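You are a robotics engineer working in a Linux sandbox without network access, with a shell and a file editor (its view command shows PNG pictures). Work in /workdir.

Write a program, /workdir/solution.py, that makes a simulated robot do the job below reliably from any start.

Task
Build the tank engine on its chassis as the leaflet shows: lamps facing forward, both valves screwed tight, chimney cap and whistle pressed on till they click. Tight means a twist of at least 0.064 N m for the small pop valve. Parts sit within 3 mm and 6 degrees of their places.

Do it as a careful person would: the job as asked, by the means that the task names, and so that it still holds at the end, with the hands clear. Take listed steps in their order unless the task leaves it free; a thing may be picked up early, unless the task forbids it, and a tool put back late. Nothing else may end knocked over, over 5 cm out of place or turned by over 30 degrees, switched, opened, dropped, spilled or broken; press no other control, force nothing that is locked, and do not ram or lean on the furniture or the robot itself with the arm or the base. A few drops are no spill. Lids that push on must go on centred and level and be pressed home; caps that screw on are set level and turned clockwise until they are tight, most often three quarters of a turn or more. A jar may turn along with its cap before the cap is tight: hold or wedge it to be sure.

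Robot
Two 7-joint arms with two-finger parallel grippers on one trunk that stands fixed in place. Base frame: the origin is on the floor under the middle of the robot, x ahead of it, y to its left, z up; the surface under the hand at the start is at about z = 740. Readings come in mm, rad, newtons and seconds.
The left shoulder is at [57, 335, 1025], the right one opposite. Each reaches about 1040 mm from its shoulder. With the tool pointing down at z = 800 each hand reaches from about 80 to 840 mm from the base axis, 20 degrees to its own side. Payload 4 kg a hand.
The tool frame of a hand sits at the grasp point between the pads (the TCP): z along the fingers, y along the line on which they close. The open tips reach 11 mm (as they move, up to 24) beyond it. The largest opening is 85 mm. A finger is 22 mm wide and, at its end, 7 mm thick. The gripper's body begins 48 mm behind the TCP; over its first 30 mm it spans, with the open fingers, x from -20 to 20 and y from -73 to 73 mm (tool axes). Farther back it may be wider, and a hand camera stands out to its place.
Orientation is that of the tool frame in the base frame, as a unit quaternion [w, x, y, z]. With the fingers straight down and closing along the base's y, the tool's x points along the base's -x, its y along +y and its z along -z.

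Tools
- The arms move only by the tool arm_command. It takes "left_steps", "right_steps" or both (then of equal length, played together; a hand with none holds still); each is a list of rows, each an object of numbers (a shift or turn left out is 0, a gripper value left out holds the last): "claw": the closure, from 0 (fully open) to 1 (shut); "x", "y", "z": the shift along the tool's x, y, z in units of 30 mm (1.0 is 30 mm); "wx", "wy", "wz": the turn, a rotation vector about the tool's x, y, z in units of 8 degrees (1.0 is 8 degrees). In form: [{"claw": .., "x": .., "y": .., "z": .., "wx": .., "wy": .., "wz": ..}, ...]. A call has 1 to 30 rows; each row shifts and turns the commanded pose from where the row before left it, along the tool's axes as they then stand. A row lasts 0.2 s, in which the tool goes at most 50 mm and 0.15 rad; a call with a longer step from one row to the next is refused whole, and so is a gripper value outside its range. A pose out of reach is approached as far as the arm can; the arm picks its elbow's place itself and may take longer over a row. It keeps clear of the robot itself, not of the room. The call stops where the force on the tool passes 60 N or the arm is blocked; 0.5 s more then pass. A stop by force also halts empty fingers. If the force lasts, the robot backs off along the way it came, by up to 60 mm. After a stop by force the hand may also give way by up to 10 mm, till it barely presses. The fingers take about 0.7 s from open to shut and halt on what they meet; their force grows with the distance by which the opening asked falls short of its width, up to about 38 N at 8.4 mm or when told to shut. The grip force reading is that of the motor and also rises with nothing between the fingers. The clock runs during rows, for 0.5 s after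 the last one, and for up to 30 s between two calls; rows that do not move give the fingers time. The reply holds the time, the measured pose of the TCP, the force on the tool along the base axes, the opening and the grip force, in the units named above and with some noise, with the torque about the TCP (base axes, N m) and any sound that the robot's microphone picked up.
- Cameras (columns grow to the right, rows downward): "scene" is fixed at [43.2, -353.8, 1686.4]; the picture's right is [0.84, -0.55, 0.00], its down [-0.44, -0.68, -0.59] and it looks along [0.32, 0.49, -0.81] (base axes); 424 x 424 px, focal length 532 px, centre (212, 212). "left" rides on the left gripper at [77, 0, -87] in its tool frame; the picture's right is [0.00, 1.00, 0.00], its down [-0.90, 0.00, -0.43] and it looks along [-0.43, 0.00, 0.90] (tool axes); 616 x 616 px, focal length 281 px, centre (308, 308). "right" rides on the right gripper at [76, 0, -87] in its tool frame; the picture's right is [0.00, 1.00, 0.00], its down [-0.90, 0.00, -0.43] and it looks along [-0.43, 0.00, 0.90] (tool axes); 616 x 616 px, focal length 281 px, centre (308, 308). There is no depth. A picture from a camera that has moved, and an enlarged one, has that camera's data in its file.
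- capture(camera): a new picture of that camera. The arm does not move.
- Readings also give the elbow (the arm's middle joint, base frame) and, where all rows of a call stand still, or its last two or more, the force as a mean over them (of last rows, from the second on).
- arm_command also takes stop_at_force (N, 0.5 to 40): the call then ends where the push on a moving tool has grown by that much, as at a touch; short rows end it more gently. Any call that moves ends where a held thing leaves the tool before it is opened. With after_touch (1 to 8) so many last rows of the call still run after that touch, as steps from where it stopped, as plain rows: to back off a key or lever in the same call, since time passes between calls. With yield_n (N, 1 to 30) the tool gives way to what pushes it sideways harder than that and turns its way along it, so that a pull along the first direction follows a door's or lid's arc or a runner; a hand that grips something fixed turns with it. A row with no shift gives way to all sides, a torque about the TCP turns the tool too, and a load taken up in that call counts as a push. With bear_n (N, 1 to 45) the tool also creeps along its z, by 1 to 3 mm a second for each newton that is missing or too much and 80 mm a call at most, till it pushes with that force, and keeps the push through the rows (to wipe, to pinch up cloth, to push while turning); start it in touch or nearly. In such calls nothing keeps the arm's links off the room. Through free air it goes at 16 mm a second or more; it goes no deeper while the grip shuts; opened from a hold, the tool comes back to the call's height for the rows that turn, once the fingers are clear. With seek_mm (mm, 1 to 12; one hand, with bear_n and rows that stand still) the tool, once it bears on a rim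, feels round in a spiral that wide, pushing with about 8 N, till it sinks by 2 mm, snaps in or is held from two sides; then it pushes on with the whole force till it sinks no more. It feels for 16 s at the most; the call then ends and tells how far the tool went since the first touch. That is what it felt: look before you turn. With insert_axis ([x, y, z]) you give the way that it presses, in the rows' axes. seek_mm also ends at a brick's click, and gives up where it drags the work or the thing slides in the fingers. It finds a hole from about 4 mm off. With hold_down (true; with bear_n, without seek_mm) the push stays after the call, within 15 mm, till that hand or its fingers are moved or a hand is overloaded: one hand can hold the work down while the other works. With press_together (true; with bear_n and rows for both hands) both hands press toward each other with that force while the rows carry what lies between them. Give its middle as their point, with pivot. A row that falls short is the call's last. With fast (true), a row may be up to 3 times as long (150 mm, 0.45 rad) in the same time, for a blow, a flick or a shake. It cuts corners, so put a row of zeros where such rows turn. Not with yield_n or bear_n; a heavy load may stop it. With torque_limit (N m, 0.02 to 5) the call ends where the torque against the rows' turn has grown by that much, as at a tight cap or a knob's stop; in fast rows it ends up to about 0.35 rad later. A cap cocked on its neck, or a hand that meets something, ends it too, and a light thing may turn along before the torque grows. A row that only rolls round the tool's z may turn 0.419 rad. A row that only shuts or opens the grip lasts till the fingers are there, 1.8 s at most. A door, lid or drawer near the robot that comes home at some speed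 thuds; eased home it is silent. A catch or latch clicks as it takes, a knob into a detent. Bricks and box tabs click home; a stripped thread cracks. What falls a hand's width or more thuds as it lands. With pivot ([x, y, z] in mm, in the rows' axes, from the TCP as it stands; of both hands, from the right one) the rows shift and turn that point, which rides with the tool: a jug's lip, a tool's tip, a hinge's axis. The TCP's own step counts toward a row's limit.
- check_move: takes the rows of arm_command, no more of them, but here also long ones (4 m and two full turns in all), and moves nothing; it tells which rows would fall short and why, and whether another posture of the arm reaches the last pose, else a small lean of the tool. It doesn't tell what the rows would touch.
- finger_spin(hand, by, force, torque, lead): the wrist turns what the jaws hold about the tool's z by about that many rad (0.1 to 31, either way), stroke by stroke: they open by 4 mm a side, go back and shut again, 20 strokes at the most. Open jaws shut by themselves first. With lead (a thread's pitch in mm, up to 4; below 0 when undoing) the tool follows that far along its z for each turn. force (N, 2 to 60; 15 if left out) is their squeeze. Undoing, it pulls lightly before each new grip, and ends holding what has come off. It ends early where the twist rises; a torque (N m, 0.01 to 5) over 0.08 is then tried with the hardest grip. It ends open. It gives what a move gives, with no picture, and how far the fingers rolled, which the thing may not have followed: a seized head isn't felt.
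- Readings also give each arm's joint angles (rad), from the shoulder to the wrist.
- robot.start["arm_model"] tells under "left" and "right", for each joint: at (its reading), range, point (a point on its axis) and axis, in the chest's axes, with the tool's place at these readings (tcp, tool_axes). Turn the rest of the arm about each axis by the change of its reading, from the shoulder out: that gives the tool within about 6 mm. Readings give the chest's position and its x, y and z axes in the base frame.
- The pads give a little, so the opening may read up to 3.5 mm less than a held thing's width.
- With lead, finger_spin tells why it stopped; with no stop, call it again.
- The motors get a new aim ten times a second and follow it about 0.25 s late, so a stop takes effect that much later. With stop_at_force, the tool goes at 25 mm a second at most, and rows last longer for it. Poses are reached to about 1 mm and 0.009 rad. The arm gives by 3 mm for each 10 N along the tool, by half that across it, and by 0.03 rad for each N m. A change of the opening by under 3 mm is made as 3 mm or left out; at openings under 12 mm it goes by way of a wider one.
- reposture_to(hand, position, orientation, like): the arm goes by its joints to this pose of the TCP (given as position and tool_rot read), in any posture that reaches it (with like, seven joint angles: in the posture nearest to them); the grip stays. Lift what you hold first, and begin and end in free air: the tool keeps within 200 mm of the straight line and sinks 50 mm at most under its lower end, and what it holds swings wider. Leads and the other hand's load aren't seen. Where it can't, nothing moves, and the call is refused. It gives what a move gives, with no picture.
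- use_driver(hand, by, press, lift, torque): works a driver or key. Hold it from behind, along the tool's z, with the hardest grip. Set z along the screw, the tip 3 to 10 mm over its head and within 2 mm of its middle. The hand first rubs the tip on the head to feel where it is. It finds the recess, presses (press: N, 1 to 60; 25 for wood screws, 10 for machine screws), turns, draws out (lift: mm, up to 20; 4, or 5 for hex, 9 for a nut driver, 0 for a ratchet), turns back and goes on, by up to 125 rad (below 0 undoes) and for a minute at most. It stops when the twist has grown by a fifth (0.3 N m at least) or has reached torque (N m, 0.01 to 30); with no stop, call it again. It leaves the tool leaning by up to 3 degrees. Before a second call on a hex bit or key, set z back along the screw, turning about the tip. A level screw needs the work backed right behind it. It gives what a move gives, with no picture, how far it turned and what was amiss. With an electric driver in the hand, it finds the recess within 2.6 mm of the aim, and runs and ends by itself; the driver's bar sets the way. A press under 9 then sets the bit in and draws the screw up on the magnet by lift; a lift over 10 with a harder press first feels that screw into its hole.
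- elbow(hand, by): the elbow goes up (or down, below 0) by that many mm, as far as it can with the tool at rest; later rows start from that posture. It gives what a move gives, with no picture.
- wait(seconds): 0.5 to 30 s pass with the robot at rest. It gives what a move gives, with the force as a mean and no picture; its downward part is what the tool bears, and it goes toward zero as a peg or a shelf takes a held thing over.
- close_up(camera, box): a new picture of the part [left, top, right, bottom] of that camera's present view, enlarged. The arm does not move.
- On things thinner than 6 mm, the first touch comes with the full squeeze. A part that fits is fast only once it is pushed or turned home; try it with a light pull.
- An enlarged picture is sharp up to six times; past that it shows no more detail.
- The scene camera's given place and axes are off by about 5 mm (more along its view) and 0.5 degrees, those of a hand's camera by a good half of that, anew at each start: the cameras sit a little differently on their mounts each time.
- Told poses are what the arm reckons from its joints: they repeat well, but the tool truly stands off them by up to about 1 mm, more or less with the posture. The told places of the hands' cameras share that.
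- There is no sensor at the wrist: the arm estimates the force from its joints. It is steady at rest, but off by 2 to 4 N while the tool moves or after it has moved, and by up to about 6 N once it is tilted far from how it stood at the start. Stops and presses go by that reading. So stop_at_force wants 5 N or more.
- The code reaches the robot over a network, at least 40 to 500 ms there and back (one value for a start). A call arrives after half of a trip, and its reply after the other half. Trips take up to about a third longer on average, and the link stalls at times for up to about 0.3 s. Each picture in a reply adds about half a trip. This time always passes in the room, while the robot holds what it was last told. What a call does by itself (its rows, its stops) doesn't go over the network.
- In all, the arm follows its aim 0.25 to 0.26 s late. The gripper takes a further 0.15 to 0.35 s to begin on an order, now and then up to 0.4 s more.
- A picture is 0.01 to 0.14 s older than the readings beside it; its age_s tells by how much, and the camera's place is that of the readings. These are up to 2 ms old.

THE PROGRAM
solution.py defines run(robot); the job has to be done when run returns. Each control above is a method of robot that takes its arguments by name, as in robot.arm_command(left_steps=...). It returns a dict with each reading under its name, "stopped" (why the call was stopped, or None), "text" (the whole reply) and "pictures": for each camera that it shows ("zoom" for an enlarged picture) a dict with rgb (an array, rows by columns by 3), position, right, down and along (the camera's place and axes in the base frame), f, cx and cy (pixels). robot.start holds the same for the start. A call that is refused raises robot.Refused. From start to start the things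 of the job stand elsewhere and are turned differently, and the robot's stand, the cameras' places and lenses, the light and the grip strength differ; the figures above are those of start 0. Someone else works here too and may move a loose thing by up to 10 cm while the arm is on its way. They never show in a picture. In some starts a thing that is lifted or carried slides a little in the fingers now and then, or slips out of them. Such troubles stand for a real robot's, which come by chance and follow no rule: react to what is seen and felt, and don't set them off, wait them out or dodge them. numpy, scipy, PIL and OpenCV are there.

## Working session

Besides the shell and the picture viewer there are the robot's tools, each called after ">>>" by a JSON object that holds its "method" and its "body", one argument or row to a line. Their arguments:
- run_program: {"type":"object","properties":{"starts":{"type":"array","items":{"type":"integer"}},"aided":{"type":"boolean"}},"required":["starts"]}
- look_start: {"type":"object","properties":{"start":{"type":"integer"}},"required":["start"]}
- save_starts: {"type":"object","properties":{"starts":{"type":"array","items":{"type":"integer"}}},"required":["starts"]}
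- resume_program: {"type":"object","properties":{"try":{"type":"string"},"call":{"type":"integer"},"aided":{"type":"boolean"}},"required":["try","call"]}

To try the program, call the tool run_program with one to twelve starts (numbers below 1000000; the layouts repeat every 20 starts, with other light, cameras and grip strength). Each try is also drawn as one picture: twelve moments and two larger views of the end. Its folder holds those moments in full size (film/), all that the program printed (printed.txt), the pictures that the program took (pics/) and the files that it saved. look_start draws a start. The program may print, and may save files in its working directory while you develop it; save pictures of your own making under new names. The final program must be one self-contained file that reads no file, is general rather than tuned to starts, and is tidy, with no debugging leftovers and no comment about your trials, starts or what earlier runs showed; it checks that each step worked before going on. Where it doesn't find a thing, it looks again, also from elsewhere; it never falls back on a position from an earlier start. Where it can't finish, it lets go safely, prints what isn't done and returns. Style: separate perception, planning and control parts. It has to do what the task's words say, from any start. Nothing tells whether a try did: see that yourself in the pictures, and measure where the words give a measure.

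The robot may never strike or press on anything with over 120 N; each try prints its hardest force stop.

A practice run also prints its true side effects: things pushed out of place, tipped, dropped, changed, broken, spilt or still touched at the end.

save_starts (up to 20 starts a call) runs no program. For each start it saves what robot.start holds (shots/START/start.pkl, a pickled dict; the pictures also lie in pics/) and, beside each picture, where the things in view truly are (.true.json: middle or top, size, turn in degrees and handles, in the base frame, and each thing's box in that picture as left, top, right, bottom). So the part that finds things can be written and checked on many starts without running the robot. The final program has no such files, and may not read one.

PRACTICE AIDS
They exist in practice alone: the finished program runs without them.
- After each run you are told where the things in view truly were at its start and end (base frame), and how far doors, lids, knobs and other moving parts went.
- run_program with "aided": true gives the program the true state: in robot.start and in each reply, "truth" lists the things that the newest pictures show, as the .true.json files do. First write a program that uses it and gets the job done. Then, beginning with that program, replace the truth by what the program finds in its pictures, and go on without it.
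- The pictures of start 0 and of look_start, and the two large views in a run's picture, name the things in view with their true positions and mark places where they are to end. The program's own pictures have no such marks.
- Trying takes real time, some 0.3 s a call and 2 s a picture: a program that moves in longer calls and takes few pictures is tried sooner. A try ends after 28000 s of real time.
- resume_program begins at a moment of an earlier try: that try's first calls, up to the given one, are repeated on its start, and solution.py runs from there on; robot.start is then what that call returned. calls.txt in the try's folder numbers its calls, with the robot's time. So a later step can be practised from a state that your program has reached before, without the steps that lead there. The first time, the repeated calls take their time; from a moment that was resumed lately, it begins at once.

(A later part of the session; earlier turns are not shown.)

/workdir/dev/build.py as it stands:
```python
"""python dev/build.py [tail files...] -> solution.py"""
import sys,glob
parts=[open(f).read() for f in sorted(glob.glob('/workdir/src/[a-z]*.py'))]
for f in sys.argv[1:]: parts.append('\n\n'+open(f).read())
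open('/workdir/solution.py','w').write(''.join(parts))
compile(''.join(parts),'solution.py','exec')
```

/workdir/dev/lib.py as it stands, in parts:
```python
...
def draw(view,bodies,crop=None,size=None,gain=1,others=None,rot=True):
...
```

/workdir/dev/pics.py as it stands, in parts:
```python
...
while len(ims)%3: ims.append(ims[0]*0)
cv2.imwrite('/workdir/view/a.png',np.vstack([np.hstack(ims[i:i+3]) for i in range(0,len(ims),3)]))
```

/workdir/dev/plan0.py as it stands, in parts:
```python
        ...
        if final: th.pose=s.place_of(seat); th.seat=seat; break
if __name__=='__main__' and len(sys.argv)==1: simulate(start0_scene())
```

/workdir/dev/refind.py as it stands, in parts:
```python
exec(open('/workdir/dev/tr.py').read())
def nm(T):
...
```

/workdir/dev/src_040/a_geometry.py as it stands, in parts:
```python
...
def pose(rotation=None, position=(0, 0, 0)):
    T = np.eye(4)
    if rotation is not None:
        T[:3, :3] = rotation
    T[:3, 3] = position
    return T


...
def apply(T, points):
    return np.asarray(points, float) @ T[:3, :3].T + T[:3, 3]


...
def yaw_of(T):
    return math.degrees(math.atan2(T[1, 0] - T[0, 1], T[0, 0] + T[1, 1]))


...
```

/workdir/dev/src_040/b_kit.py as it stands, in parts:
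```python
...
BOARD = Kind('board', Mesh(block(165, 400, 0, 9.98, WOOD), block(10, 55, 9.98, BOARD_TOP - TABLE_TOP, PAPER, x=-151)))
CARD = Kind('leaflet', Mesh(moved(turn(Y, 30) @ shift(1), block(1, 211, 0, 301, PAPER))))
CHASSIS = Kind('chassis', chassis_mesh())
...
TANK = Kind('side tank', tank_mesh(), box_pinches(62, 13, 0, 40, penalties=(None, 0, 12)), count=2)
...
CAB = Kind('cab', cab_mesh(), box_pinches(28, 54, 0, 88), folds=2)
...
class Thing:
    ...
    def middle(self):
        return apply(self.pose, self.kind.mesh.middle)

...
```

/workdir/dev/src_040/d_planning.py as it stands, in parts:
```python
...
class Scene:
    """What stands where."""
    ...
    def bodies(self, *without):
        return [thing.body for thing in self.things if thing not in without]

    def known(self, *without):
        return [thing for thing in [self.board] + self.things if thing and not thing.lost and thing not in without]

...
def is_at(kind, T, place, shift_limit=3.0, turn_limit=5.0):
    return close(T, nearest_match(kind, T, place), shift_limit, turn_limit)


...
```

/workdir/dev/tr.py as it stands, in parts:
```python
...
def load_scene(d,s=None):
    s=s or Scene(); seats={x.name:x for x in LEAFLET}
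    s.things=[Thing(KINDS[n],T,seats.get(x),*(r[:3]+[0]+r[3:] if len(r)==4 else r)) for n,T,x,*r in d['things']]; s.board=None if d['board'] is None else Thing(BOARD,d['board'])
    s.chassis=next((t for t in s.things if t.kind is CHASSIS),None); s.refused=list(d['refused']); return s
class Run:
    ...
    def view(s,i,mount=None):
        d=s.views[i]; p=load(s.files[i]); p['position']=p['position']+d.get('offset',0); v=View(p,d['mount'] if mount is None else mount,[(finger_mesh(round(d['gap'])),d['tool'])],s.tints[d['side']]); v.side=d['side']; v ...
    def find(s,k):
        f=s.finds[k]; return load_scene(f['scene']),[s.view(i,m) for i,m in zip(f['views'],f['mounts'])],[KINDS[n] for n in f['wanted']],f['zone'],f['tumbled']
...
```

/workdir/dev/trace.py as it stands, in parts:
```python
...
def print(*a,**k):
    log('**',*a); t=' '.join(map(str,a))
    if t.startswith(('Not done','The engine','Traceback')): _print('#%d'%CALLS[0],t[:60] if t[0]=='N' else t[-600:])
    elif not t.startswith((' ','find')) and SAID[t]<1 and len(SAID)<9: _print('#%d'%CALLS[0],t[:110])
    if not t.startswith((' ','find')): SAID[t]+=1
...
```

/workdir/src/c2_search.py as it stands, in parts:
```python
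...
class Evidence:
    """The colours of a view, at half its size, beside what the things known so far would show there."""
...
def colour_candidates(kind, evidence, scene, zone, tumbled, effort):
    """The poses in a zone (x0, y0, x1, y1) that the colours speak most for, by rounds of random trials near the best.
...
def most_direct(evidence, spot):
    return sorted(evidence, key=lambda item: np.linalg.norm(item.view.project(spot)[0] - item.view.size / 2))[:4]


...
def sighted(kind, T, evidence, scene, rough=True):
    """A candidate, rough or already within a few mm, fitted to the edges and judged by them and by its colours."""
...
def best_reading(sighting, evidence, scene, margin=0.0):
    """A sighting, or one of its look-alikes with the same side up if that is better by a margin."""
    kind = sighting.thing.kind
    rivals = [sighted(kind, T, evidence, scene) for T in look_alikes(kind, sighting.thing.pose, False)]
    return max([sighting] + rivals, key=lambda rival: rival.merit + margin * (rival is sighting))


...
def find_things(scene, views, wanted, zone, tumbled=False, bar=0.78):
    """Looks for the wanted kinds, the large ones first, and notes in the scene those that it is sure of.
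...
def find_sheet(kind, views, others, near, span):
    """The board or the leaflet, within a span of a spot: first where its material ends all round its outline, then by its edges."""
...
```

```bash
cd /workdir && cat > dev/cast.py <<'EOF'
import sys
exec(open('/workdir/dev/tr.py').read())
def test(name,gain,survey=True):
    r=Run(name); r.tints={'left':[],'right':[]}
    def cast(v):
        v.rgb=np.ascontiguousarray(np.clip(v.rgb*np.array(gain),0,255).astype(np.uint8)); return v
    views=[cast(r.view(i,np.eye(4))) for i in r.finds[0]['views']]
    s=Scene(); s.board=find_sheet(BOARD,views,(),(480,120),(200,330)); out=[name,gain]
    if not s.board: print(*out,'NO BOARD'); return
    c=s.board.pose[:2,3]; zone=np.concatenate([c-(100,220),c+(100,220)])
    leads=find_things(s,views,[CHASSIS],zone,bar=.65); leaf=find_sheet(CARD,views,s.bodies(),c+(240,0),(77,220))
    out+=['board',c.round(),'chassis',s.things and s.things[0].middle.round(),[round(l.merit,2) for l in leads],'leaf',leaf and leaf.pose[:2,3].round(),'tint',{k:np.median(t,0).round(2).tolist() for k,t in r.tints.items() if t}]
    ks=[k for k,f in enumerate(r.finds) if len(f['wanted'])>15]
    if survey and ks:
        sc,vs,wanted,zone,tb=r.find(ks[0]); vs=[cast(v) for v in vs]; ref=load_scene(r.finds[ks[0]]['after'])
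        leads=find_things(sc,vs,wanted,zone,tb)
        miss=[t.kind.name for t in ref.things if not any(o.kind is t.kind and is_at(t.kind,o.pose,t.pose,4,10) for o in sc.things)]
        extra=[o for o in sc.things if not any(o.kind is t.kind and is_at(t.kind,o.pose,t.pose,4,10) for t in ref.things)]
        out+=['n',len(ref.things),'miss',miss,'extra',extra,'leads',[(l.thing,round(l.merit,2)) for l in leads[:3]]]
    print(*out,flush=True)
if __name__=='__main__':
    for a in sys.argv[1:]:
        n,g=a.split(':'); test(n,[float(x) for x in g.split(',')])
EOF
export OMP_NUM_THREADS=1 OPENBLAS_NUM_THREADS=1
(time python dev/cast.py 040_start41:1,1,1 040_start41:1.04,1,.96 040_start43:1.09,1,.92 040_start46:.9,1,1.09 040_start49:.75,.75,.75 040_start74:1.25,1.25,1.25 > /tmp/c1.txt 2>&1) 2>&1 | grep real &
python dev/cast.py 040_start42:1.09,1,1.06 040_start84:.92,1,.92 028_start21:1.08,1,.94 036_start31:.92,1,1.06 040_start80:1.12,1.12,1.12 028_start55:.85,.85,.85 > /tmp/c2.txt 2>&1; wait; cat /tmp/c1.txt /tmp/c2.txt
```

```text
real	3m5.449s
040_start41 [1.0, 1.0, 1.0] board [503. 203.] chassis [468. 200. 782.] [] leaf [756. 228.] tint {'left': [5.150000095367432, 0.20999999344348907, 0.3499999940395355]}
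040_start41 [1.04, 1.0, 0.96] board [503. 203.] chassis [468. 200. 782.] [] leaf [756. 228.] tint {'left': [5.150000095367432, 0.25, 0.38999998569488525]}
040_start43 [1.09, 1.0, 0.92] board [498. 250.] chassis [463. 249. 789.] [] leaf [735. 257.] tint {'left': [5.21999979019165, 0.2199999988079071, 0.38999998569488525]} n 23 miss ['side tank'] extra [side tank[419. 580. 772.]] leads []
040_start46 [0.9, 1.0, 1.09] board [454. 149.] chassis [419. 149. 789.] [] leaf [724. 168.] tint {'left': [5.260000228881836, 0.029999999329447746, 0.1899999976158142]} n 23 miss ['cab', 'chimney'] extra [] leads [(chimney[462. -93. 767.], 0.76), (cab[635. 336. 796.], 0.5)]
040_start49 [0.75, 0.75, 0.75] board [549. 254.] chassis [512. 252. 787.] [] leaf [798. 247.] tint {'left': [4.920000076293945, 0.10999999940395355, 0.25999999046325684]} n 23 miss [] extra [] leads []
040_start74 [1.25, 1.25, 1.25] board [554. 199.] chassis [519. 199. 788.] [] leaf [795. 167.] tint {'left': [5.46999979019165, 0.09000000357627869, 0.2800000011920929]} n 23 miss ['cab'] extra [] leads [(cab[673. 384. 798.], 0.58)]
040_start42 [1.09, 1.0, 1.06] board [399. 199.] chassis [364. 199. 790.] [] leaf [661. 315.] tint {'left': [5.25, 0.2199999988079071, 0.23000000417232513]} n 23 miss [] extra [] leads []
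040_start84 [0.92, 1.0, 0.92] board [501. 201.] chassis [466. 200. 788.] [] leaf [734. 327.] tint {'left': [4.960000038146973, 0.029999999329447746, 0.3400000035762787]} n 23 miss [] extra [] leads []
028_start21 [1.08, 1.0, 0.94] board [499. 198.] chassis [463. 200. 788.] [] leaf [754. 230.] tint {'left': [5.210000038146973, 0.2199999988079071, 0.38999998569488525]} n 19 miss ['side tank'] extra [side tank[418. 529. 772.]] leads [(lamp[372.  40. 762.], 0.76), (lamp[378.  97. 761.], 0.73), (valve[509. -47. 756.], 0.69)]
036_start31 [0.92, 1.0, 1.06] board [501. 150.] chassis [465. 152. 788.] [] leaf [720.  54.] tint {'left': [5.21999979019165, 0.03999999910593033, 0.1899999976158142], 'right': [5.119999885559082, 0.029999999329447746, 0.20999999344348907]} n 23 miss [] extra [] leads []
040_start80 [1.12, 1.12, 1.12] board [404. 197.] chassis [385. 235. 788.] [] leaf [622. 208.] tint {'left': [5.559999942779541, 0.019999999552965164, 0.2199999988079071]} n 23 miss [] extra [] leads []
028_start55 [0.85, 0.85, 0.85] board [447. 203.] chassis [413. 214. 789.] [] leaf [673. 227.] tint {'left': [4.820000171661377, 0.10000000149011612, 0.25]} n 23 miss ['side tank'] extra [side tank[369. 501. 773.]] leads []
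```

```bash
cd /workdir && grep -h -H "of 2[0-9] NOT" runs/0{36,38,40}_*/trace.txt | cut -c1-230
```

```text
runs/036_start25/trace.txt:find[2] views [15, 26] of 21 NOT [] leads [] 41s
runs/036_start26/trace.txt:find[1] views [11, 22] of 21 NOT [] leads [] 28s
runs/036_start27/trace.txt:find[1] views [11, 22] of 21 NOT [] leads [] 26s
runs/036_start28/trace.txt:find[1] views [11, 22] of 21 NOT [] leads [] 29s
runs/036_start29/trace.txt:** find[1] views [11, 22] of 21 NOT ['chimney', 'lamp'] leads [('lamp', '[516 -8 761]', 0.76), ('lamp', '[516 -8 761]', 0.76), ('chimney', '[467 -46 767]', 0.76)] 52s
runs/036_start31/trace.txt:find[1] views [15, 26] of 21 NOT [] leads [] 35s
runs/036_start32/trace.txt:find[1] views [11, 22] of 21 NOT [] leads [] 30s
runs/036_start33/trace.txt:find[1] views [11, 22] of 21 NOT [] leads [] 30s
runs/038_start40/trace.txt:find[1] views [11, 22] of 21 NOT [] leads [] 37s
runs/038_start57/trace.txt:find[1] views [11, 22] of 21 NOT [] leads [] 43s
runs/038_start58/trace.txt:** find[1] views [11, 22] of 21 NOT ['chimney cap'] leads [('chimney cap', '[627 -93 750]', 0.51), ('chimney cap', '[627 -93 750]', 0.47), ('chimney cap', '[627 -91 750]', 0.44)] 43s
runs/038_start59/trace.txt:** find[2] views [15, 26] of 21 NOT ['chimney cap', 'lamp'] leads [('lamp', '[367 158 761]', 0.75), ('chimney cap', '[389 -211 749]', 0.58), ('chimney cap', '[389 -210 750]', 0.57)] 55s
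runs/038_start61/trace.txt:find[1] views [11, 22] of 21 NOT [] leads [] 44s
runs/038_start64/trace.txt:find[1] views [11, 22] of 21 NOT [] leads [] 44s
runs/038_start70/trace.txt:find[1] views [11, 22] of 21 NOT [] leads [] 43s
runs/038_start72/trace.txt:find[1] views [11, 22] of 21 NOT [] leads [] 43s
runs/040_start42/trace.txt:find[1] views [11, 22] of 21 NOT [] leads [] 28s
runs/040_start43/trace.txt:find[1] views [11, 22] of 21 NOT [] leads [] 35s
runs/040_start46/trace.txt:find[1] views [11, 22] of 21 NOT [] leads [] 36s
runs/040_start49/trace.txt:find[1] views [11, 22] of 21 NOT [] leads [] 34s
runs/040_start74/trace.txt:find[1] views [11, 22] of 21 NOT [] leads [] 34s
runs/040_start80/trace.txt:find[1] views [11, 22] of 21 NOT [] leads [] 35s
runs/040_start84/trace.txt:find[1] views [11, 22] of 21 NOT [] leads [] 35s
```

```bash
cd /workdir && export OMP_NUM_THREADS=1 OPENBLAS_NUM_THREADS=1
python dev/cast.py 040_start43:1,1,1 040_start46:1,1,1 040_start74:1,1,1 040_start42:1,1,1 040_start49:1,1,1 038_start61:1,1,1 > /tmp/c1.txt 2>&1 &
python dev/cast.py 028_start21:1,1,1 028_start55:1,1,1 040_start84:1,1,1 038_start40:1,1,1 038_start57:1,1,1 038_start70:1,1,1 > /tmp/c2.txt 2>&1; wait; cat /tmp/c1.txt /tmp/c2.txt | sed 's/tint {[^}]*}//'
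```

```text
040_start43 [1.0, 1.0, 1.0] board [498. 250.] chassis [463. 249. 789.] [] leaf [735. 257.]  n 23 miss [] extra [] leads []
040_start46 [1.0, 1.0, 1.0] board [454. 149.] chassis [419. 149. 789.] [] leaf [724. 168.]  n 23 miss [] extra [] leads []
040_start74 [1.0, 1.0, 1.0] board [554. 199.] chassis [519. 199. 788.] [] leaf [795. 167.]  n 23 miss [] extra [] leads []
040_start42 [1.0, 1.0, 1.0] board [399. 199.] chassis [364. 199. 790.] [] leaf [661. 315.]  n 23 miss [] extra [] leads []
040_start49 [1.0, 1.0, 1.0] board [549. 254.] chassis [512. 252. 787.] [] leaf [798. 247.]  n 23 miss [] extra [] leads []
038_start61 [1.0, 1.0, 1.0] board [497. 197.] chassis [462. 198. 788.] [] leaf [755. 229.]  n 23 miss [] extra [] leads []
028_start21 [1.0, 1.0, 1.0] board [499. 198.] chassis [463. 200. 788.] [] leaf [754. 230.]  n 19 miss ['side tank'] extra [side tank[418. 529. 772.], chimney[472. -15. 768.]] leads [(lamp[372.  40. 762.], 0.77), (valve[509. -47. 756.], 0.73), (lamp[378.  97. 761.], 0.73)]
028_start55 [1.0, 1.0, 1.0] board [447. 203.] chassis [413. 214. 789.] [] leaf [673. 227.]  n 23 miss ['side tank'] extra [side tank[369. 501. 773.]] leads []
040_start84 [1.0, 1.0, 1.0] board [501. 201.] chassis [466. 200. 788.] [] leaf [734. 327.]  n 23 miss [] extra [] leads []
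038_start40 [1.0, 1.0, 1.0] board [396. 203.] chassis [379. 239. 789.] [] leaf [621. 212.]  n 23 miss [] extra [] leads []
038_start57 [1.0, 1.0, 1.0] board [551. 203.] chassis [516. 203. 790.] [] leaf [827. 206.]  n 23 miss [] extra [] leads []
038_start70 [1.0, 1.0, 1.0] board [399.  98.] chassis [364.  98. 789.] [] leaf [663.  16.]  n 23 miss [] extra [] leads []
```

```bash
cd /workdir && cat > /tmp/t3.py <<'EOF'
exec(open('/workdir/dev/tr.py').read())
ims=[]
for name in ['028_start21','028_start55']:
    r=Run(name); k=[k for k,f in enumerate(r.finds) if len(f['wanted'])>15][0]
    sc,vs,wanted,zone,tb=r.find(k); ref=load_scene(r.finds[k]['after'])
    print([t for t in ref.things if t.kind is TANK])
    ev=[Evidence(v,sc.known()) for v in vs]
    for T in colour_candidates(TANK,ev,sc,zone,False,1):
        s=sighted(TANK,T,ev,sc); b=best_reading(s,ev,sc); print(apply(T,TANK.mesh.middle).round(),'%.0f'%yaw_of(T),s.thing,np.round(s[1:],2),b.thing,'%.0f'%yaw_of(b.thing.pose),np.round(b[1:],2))
    for t in ref.things:
        if t.kind is TANK: s=sighted(TANK,t.pose,ev,sc); print('ref',s.thing,'%.0f'%yaw_of(s.thing.pose),np.round(s[1:],2))
    find_things(sc,vs,wanted,zone,tb); print([t for t in sc.things if t.kind is TANK])
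    t=[t for t in sc.things if t.kind is TANK]
    for e in most_direct(ev,t[0].middle)[:2]: ims.append(draw(e.view,[x.body for x in t],crop=1.4,size=400))
cv2.imwrite('/workdir/view/a.png',np.hstack(ims)[...,::-1])
EOF
python /tmp/t3.py
```

```text
[side tank[478. 500. 773.], side tank[418. 524. 773.]]
[476. 501. 772.] -87 side tank[478. 500. 773.] [0.5  0.9  0.96] side tank[478. 500. 773.] -90 [0.5  0.9  0.96]
[477. 508. 772.] 89 side tank[478. 500. 773.] [0.48 0.81 0.89] side tank[478. 500. 773.] -90 [0.5  0.9  0.95]
[619. 532. 775.] 79 side tank[615. 534. 774.] [0.39 0.6  0.69] side tank[615. 534. 774.] 90 [0.39 0.6  0.69]
[620. 191. 773.] -88 side tank[620. 185. 773.] [0.3  0.61 0.61] side tank[620. 185. 773.] -90 [0.3  0.61 0.61]
[418. 501. 772.] -91 side tank[418. 500. 772.] [0.69 0.93 1.15] side tank[418. 500. 772.] -90 [0.69 0.93 1.15]
ref side tank[478. 500. 773.] -90 [0.5  0.9  0.95]
ref side tank[418. 523. 772.] 90 [0.54 0.63 0.86]
[side tank[478. 500. 773.], side tank[418. 529. 772.]]
[side tank[428. 500. 773.], side tank[369. 529. 773.]]
[428. 501. 772.] -91 side tank[428. 500. 773.] [0.48 0.89 0.93] side tank[428. 500. 773.] -90 [0.48 0.89 0.93]
[571. 529. 781.] 92 side tank[565. 528. 786.] [0.36 0.61 0.66] side tank[565. 528. 786.] 90 [0.36 0.61 0.66]
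[369. 500. 772.] -90 side tank[369. 501. 773.] [0.59 0.91 1.04] side tank[369. 501. 773.] -90 [0.59 0.91 1.04]
[570. 224. 775.] -91 side tank[571. 225. 773.] [0.31 0.55 0.58] side tank[571. 225. 773.] 91 [0.31 0.58 0.6 ]
[429. 501. 772.] 90 side tank[428. 500. 773.] [0.47 0.81 0.87] side tank[428. 500. 773.] -90 [0.48 0.89 0.92]
ref side tank[428. 500. 773.] -90 [0.48 0.89 0.92]
ref side tank[369. 529. 773.] 90 [0.49 0.66 0.82]
[side tank[369. 501. 773.], side tank[428. 500. 773.]]
```

View /workdir/view/a.png

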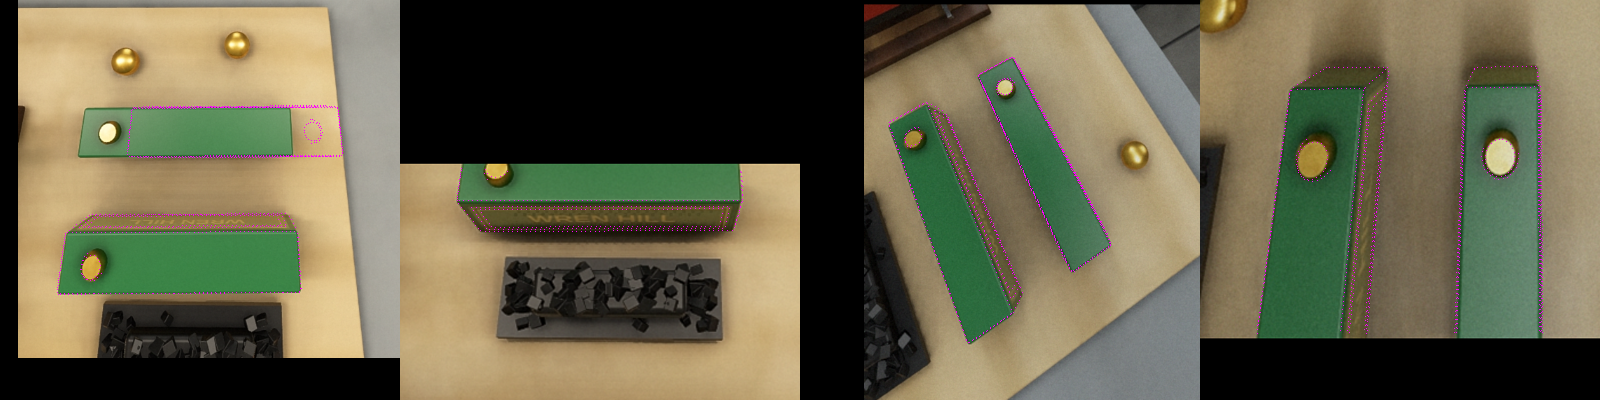

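```bash
cd /workdir && cat > /tmp/t4.py <<'EOF'
exec(open('/workdir/dev/tr.py').read())
for name,gains in [('040_start46',[(1,1,1),(.9,1,1.09),(1.1,1,.9)]),('040_start74',[(1,1,1),(1.25,1.25,1.25),(.7,.7,.7)])]:
  for gain in gains:
    r=Run(name); r.tints={'left':[],'right':[]}; k=[k for k,f in enumerate(r.finds) if len(f['wanted'])>15][0]
    sc,vs,wanted,zone,tb=r.find(k); ref=load_scene(r.finds[k]['after'])
    for v in vs: v.rgb=np.ascontiguousarray(np.clip(v.rgb*np.array(gain),0,255).astype(np.uint8))
    ev=[Evidence(v,sc.known()) for v in vs]
    print(name,gain,' '.join('%s %.2f/%.2f'%((t.kind.name[:7],)+sighted(t.kind,t.pose,ev,sc)[2:]) for t in ref.things[2:]))
    for eff in (1,3): print('   ',[ (lambda s:(s.thing,round(s.merit,2)))(sighted(CAB,T,ev,sc)) for T in colour_candidates(CAB,ev,sc,zone,False,eff)])
EOF
python /tmp/t4.py
```

```text
040_start46 (1, 1, 1) cab 0.59/1.10 boiler 0.67/0.99 bunker 0.93/1.13 roof 0.94/1.06 smokebo 0.52/0.83 side ta 0.89/1.04 side ta 0.86/0.94 coal 0.87/1.05 rack 0.73/0.86 dome co 0.95/0.95 sandbox 0.68/0.91 sandbox 0.67/0.89 chimney 0.76/1.02 lamp 0.62/0.84 lamp 0.60/0.80 valve 0.73/0.86 whistle 0.59/0.80 filler  0.92/1.08 filler  0.94/1.08 chimney 0.67/0.78 valve 0.58/0.80
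    [(cab[571. 329. 793.], 1.1), (cab[618. 206. 794.], 0.33), (cab[407. 453. 792.], 0.29), (cab[602. 462. 796.], 0.3)]
    [(cab[586. 185. 796.], 0.33), (cab[632. 339. 800.], 0.41), (cab[392. 448. 793.], 0.31), (cab[602. 462. 800.], 0.35), (cab[571. 329. 793.], 1.1), (cab[637. 219. 798.], 0.14), (cab[602. 490. 796.], 0.37), (cab[601. 407. 793.], 0.22)]
040_start46 (0.9, 1, 1.09) cab 0.58/1.10 boiler 0.67/0.99 bunker 0.93/1.13 roof 0.95/1.07 smokebo 0.52/0.83 side ta 0.88/1.05 side ta 0.87/0.96 coal 0.87/1.05 rack 0.73/0.86 dome co 0.95/0.95 sandbox 0.70/0.91 sandbox 0.68/0.90 chimney 0.77/1.02 lamp 0.63/0.84 lamp 0.60/0.80 valve 0.76/0.87 whistle 0.59/0.80 filler  0.92/1.10 filler  0.94/1.08 chimney 0.63/0.76 valve 0.58/0.80
    [(cab[624. 337. 803.], 0.54), (cab[569. 168. 805.], 0.33), (cab[402. 448. 793.], 0.33), (cab[603. 481. 793.], 0.15)]
    [(cab[571. 329. 793.], 1.1), (cab[586. 185. 796.], 0.33), (cab[602. 482. 793.], 0.34), (cab[399. 451. 793.], 0.3), (cab[627. 220. 793.], 0.21), (cab[624. 343. 804.], 0.43), (cab[599. 399. 800.], 0.12), (cab[555. 142. 795.], 0.28)]
040_start46 (1.1, 1, 0.9) cab 0.59/1.10 boiler 0.68/0.99 bunker 0.93/1.13 roof 0.94/1.06 smokebo 0.53/0.83 side ta 0.89/1.04 side ta 0.86/0.94 coal 0.85/1.05 rack 0.73/0.86 dome co 0.94/0.95 sandbox 0.67/0.90 sandbox 0.61/0.87 chimney 0.76/1.01 lamp 0.62/0.84 lamp 0.60/0.80 valve 0.73/0.86 whistle 0.61/0.80 filler  0.87/1.06 filler  0.90/1.06 chimney 0.69/0.79 valve 0.59/0.81
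    [(cab[571. 329. 793.], 1.1), (cab[602. 484. 793.], 0.13), (cab[629. 221. 794.], 0.19), (cab[399. 449. 794.], 0.31)]
    [(cab[571. 329. 793.], 1.1), (cab[602. 479. 793.], 0.22), (cab[586. 185. 795.], 0.33), (cab[399. 450. 793.], 0.29), (cab[635. 332. 795.], 0.42), (cab[621. 210. 792.], 0.26), (cab[602. 462. 801.], 0.3), (cab[564. 150. 793.], 0.19)]
040_start74 (1, 1, 1) boiler 0.69/1.14 bunker 0.90/1.03 roof 0.91/1.13 smokebo 0.60/0.93 side ta 0.91/1.06 side ta 0.88/0.84 coal 0.85/1.00 rack 0.68/0.93 dome co 0.91/1.01 chimney 0.72/0.97 sandbox 0.83/1.10 sandbox 0.72/1.04 chimney 0.84/1.08 lamp 0.72/1.03 lamp 0.65/0.95 valve 0.91/1.18 valve 0.74/0.97 whistle 0.73/0.92 filler  0.92/0.97 filler  0.92/0.95 cab 0.40/0.84
    [(cab[725. 386. 804.], 0.4), (cab[504. 495. 793.], 0.31), (cab[674. 298. 795.], 0.27), (cab[670. 380. 793.], 0.84)]
    [(cab[725. 384. 797.], 0.52), (cab[498. 506. 793.], 0.37), (cab[581. 215. 793.], 0.27), (cab[670. 380. 793.], 0.84), (cab[706. 532. 795.], 0.07), (cab[651. 283. 803.], 0.24), (cab[500. 550. 805.], 0.18), (cab[700. 462. 800.], 0.07)]
040_start74 (1.25, 1.25, 1.25) boiler 0.71/1.15 bunker 0.90/1.03 roof 0.89/1.13 smokebo 0.61/0.94 side ta 0.90/1.06 side ta 0.87/0.84 coal 0.85/1.01 rack 0.71/0.95 dome co 0.87/0.99 chimney 0.71/0.97 sandbox 0.71/1.04 sandbox 0.63/1.00 chimney 0.72/1.03 lamp 0.72/1.03 lamp 0.65/0.95 valve 0.89/1.16 valve 0.71/0.95 whistle 0.67/0.88 filler  0.89/0.97 filler  0.88/0.93 cab 0.40/0.85
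    [(cab[725. 384. 797.], 0.53), (cab[508. 494. 793.], 0.36), (cab[701. 537. 799.], 0.25), (cab[583. 219. 793.], 0.28)]
    [(cab[507. 494. 792.], 0.37), (cab[724. 384. 800.], 0.52), (cab[670. 380. 793.], 0.85), (cab[583. 215. 793.], 0.34), (cab[702. 534. 797.], 0.05), (cab[674. 293. 796.], 0.23), (cab[497. 543. 797.], 0.23), (cab[ 735. -221.  789.], 0.18)]
040_start74 (0.7, 0.7, 0.7) boiler 0.69/1.13 bunker 0.90/1.02 roof 0.91/1.12 smokebo 0.57/0.91 side ta 0.90/1.05 side ta 0.86/0.83 coal 0.85/1.00 rack 0.66/0.92 dome co 0.92/1.02 chimney 0.71/0.97 sandbox 0.82/1.09 sandbox 0.69/1.02 chimney 0.83/1.07 lamp 0.71/1.02 lamp 0.65/0.95 valve 0.92/1.17 valve 0.79/0.99 whistle 0.72/0.92 filler  0.90/0.95 filler  0.90/0.94 cab 0.37/0.81
    [(cab[498. 503. 793.], 0.35), (cab[724. 384. 800.], 0.5), (cab[702. 552. 789.], 0.32), (cab[673. 298. 798.], 0.23)]
    [(cab[498. 503. 793.], 0.36), (cab[670. 380. 793.], 0.82), (cab[702. 551. 790.], 0.34), (cab[582. 215. 793.], 0.33), (cab[733. 384. 804.], 0.36), (cab[676. 291. 793.], 0.2), (cab[700. 462. 799.], 0.08), (cab[ 723. -206.  793.], 0.3)]
```

```bash
cd /workdir && python dev/build.py dev/trace.py && rm -rf dev/src_041 && cp -r src dev/src_041 && awk 'length>136' src/*.py
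```

```text
(no output)
```

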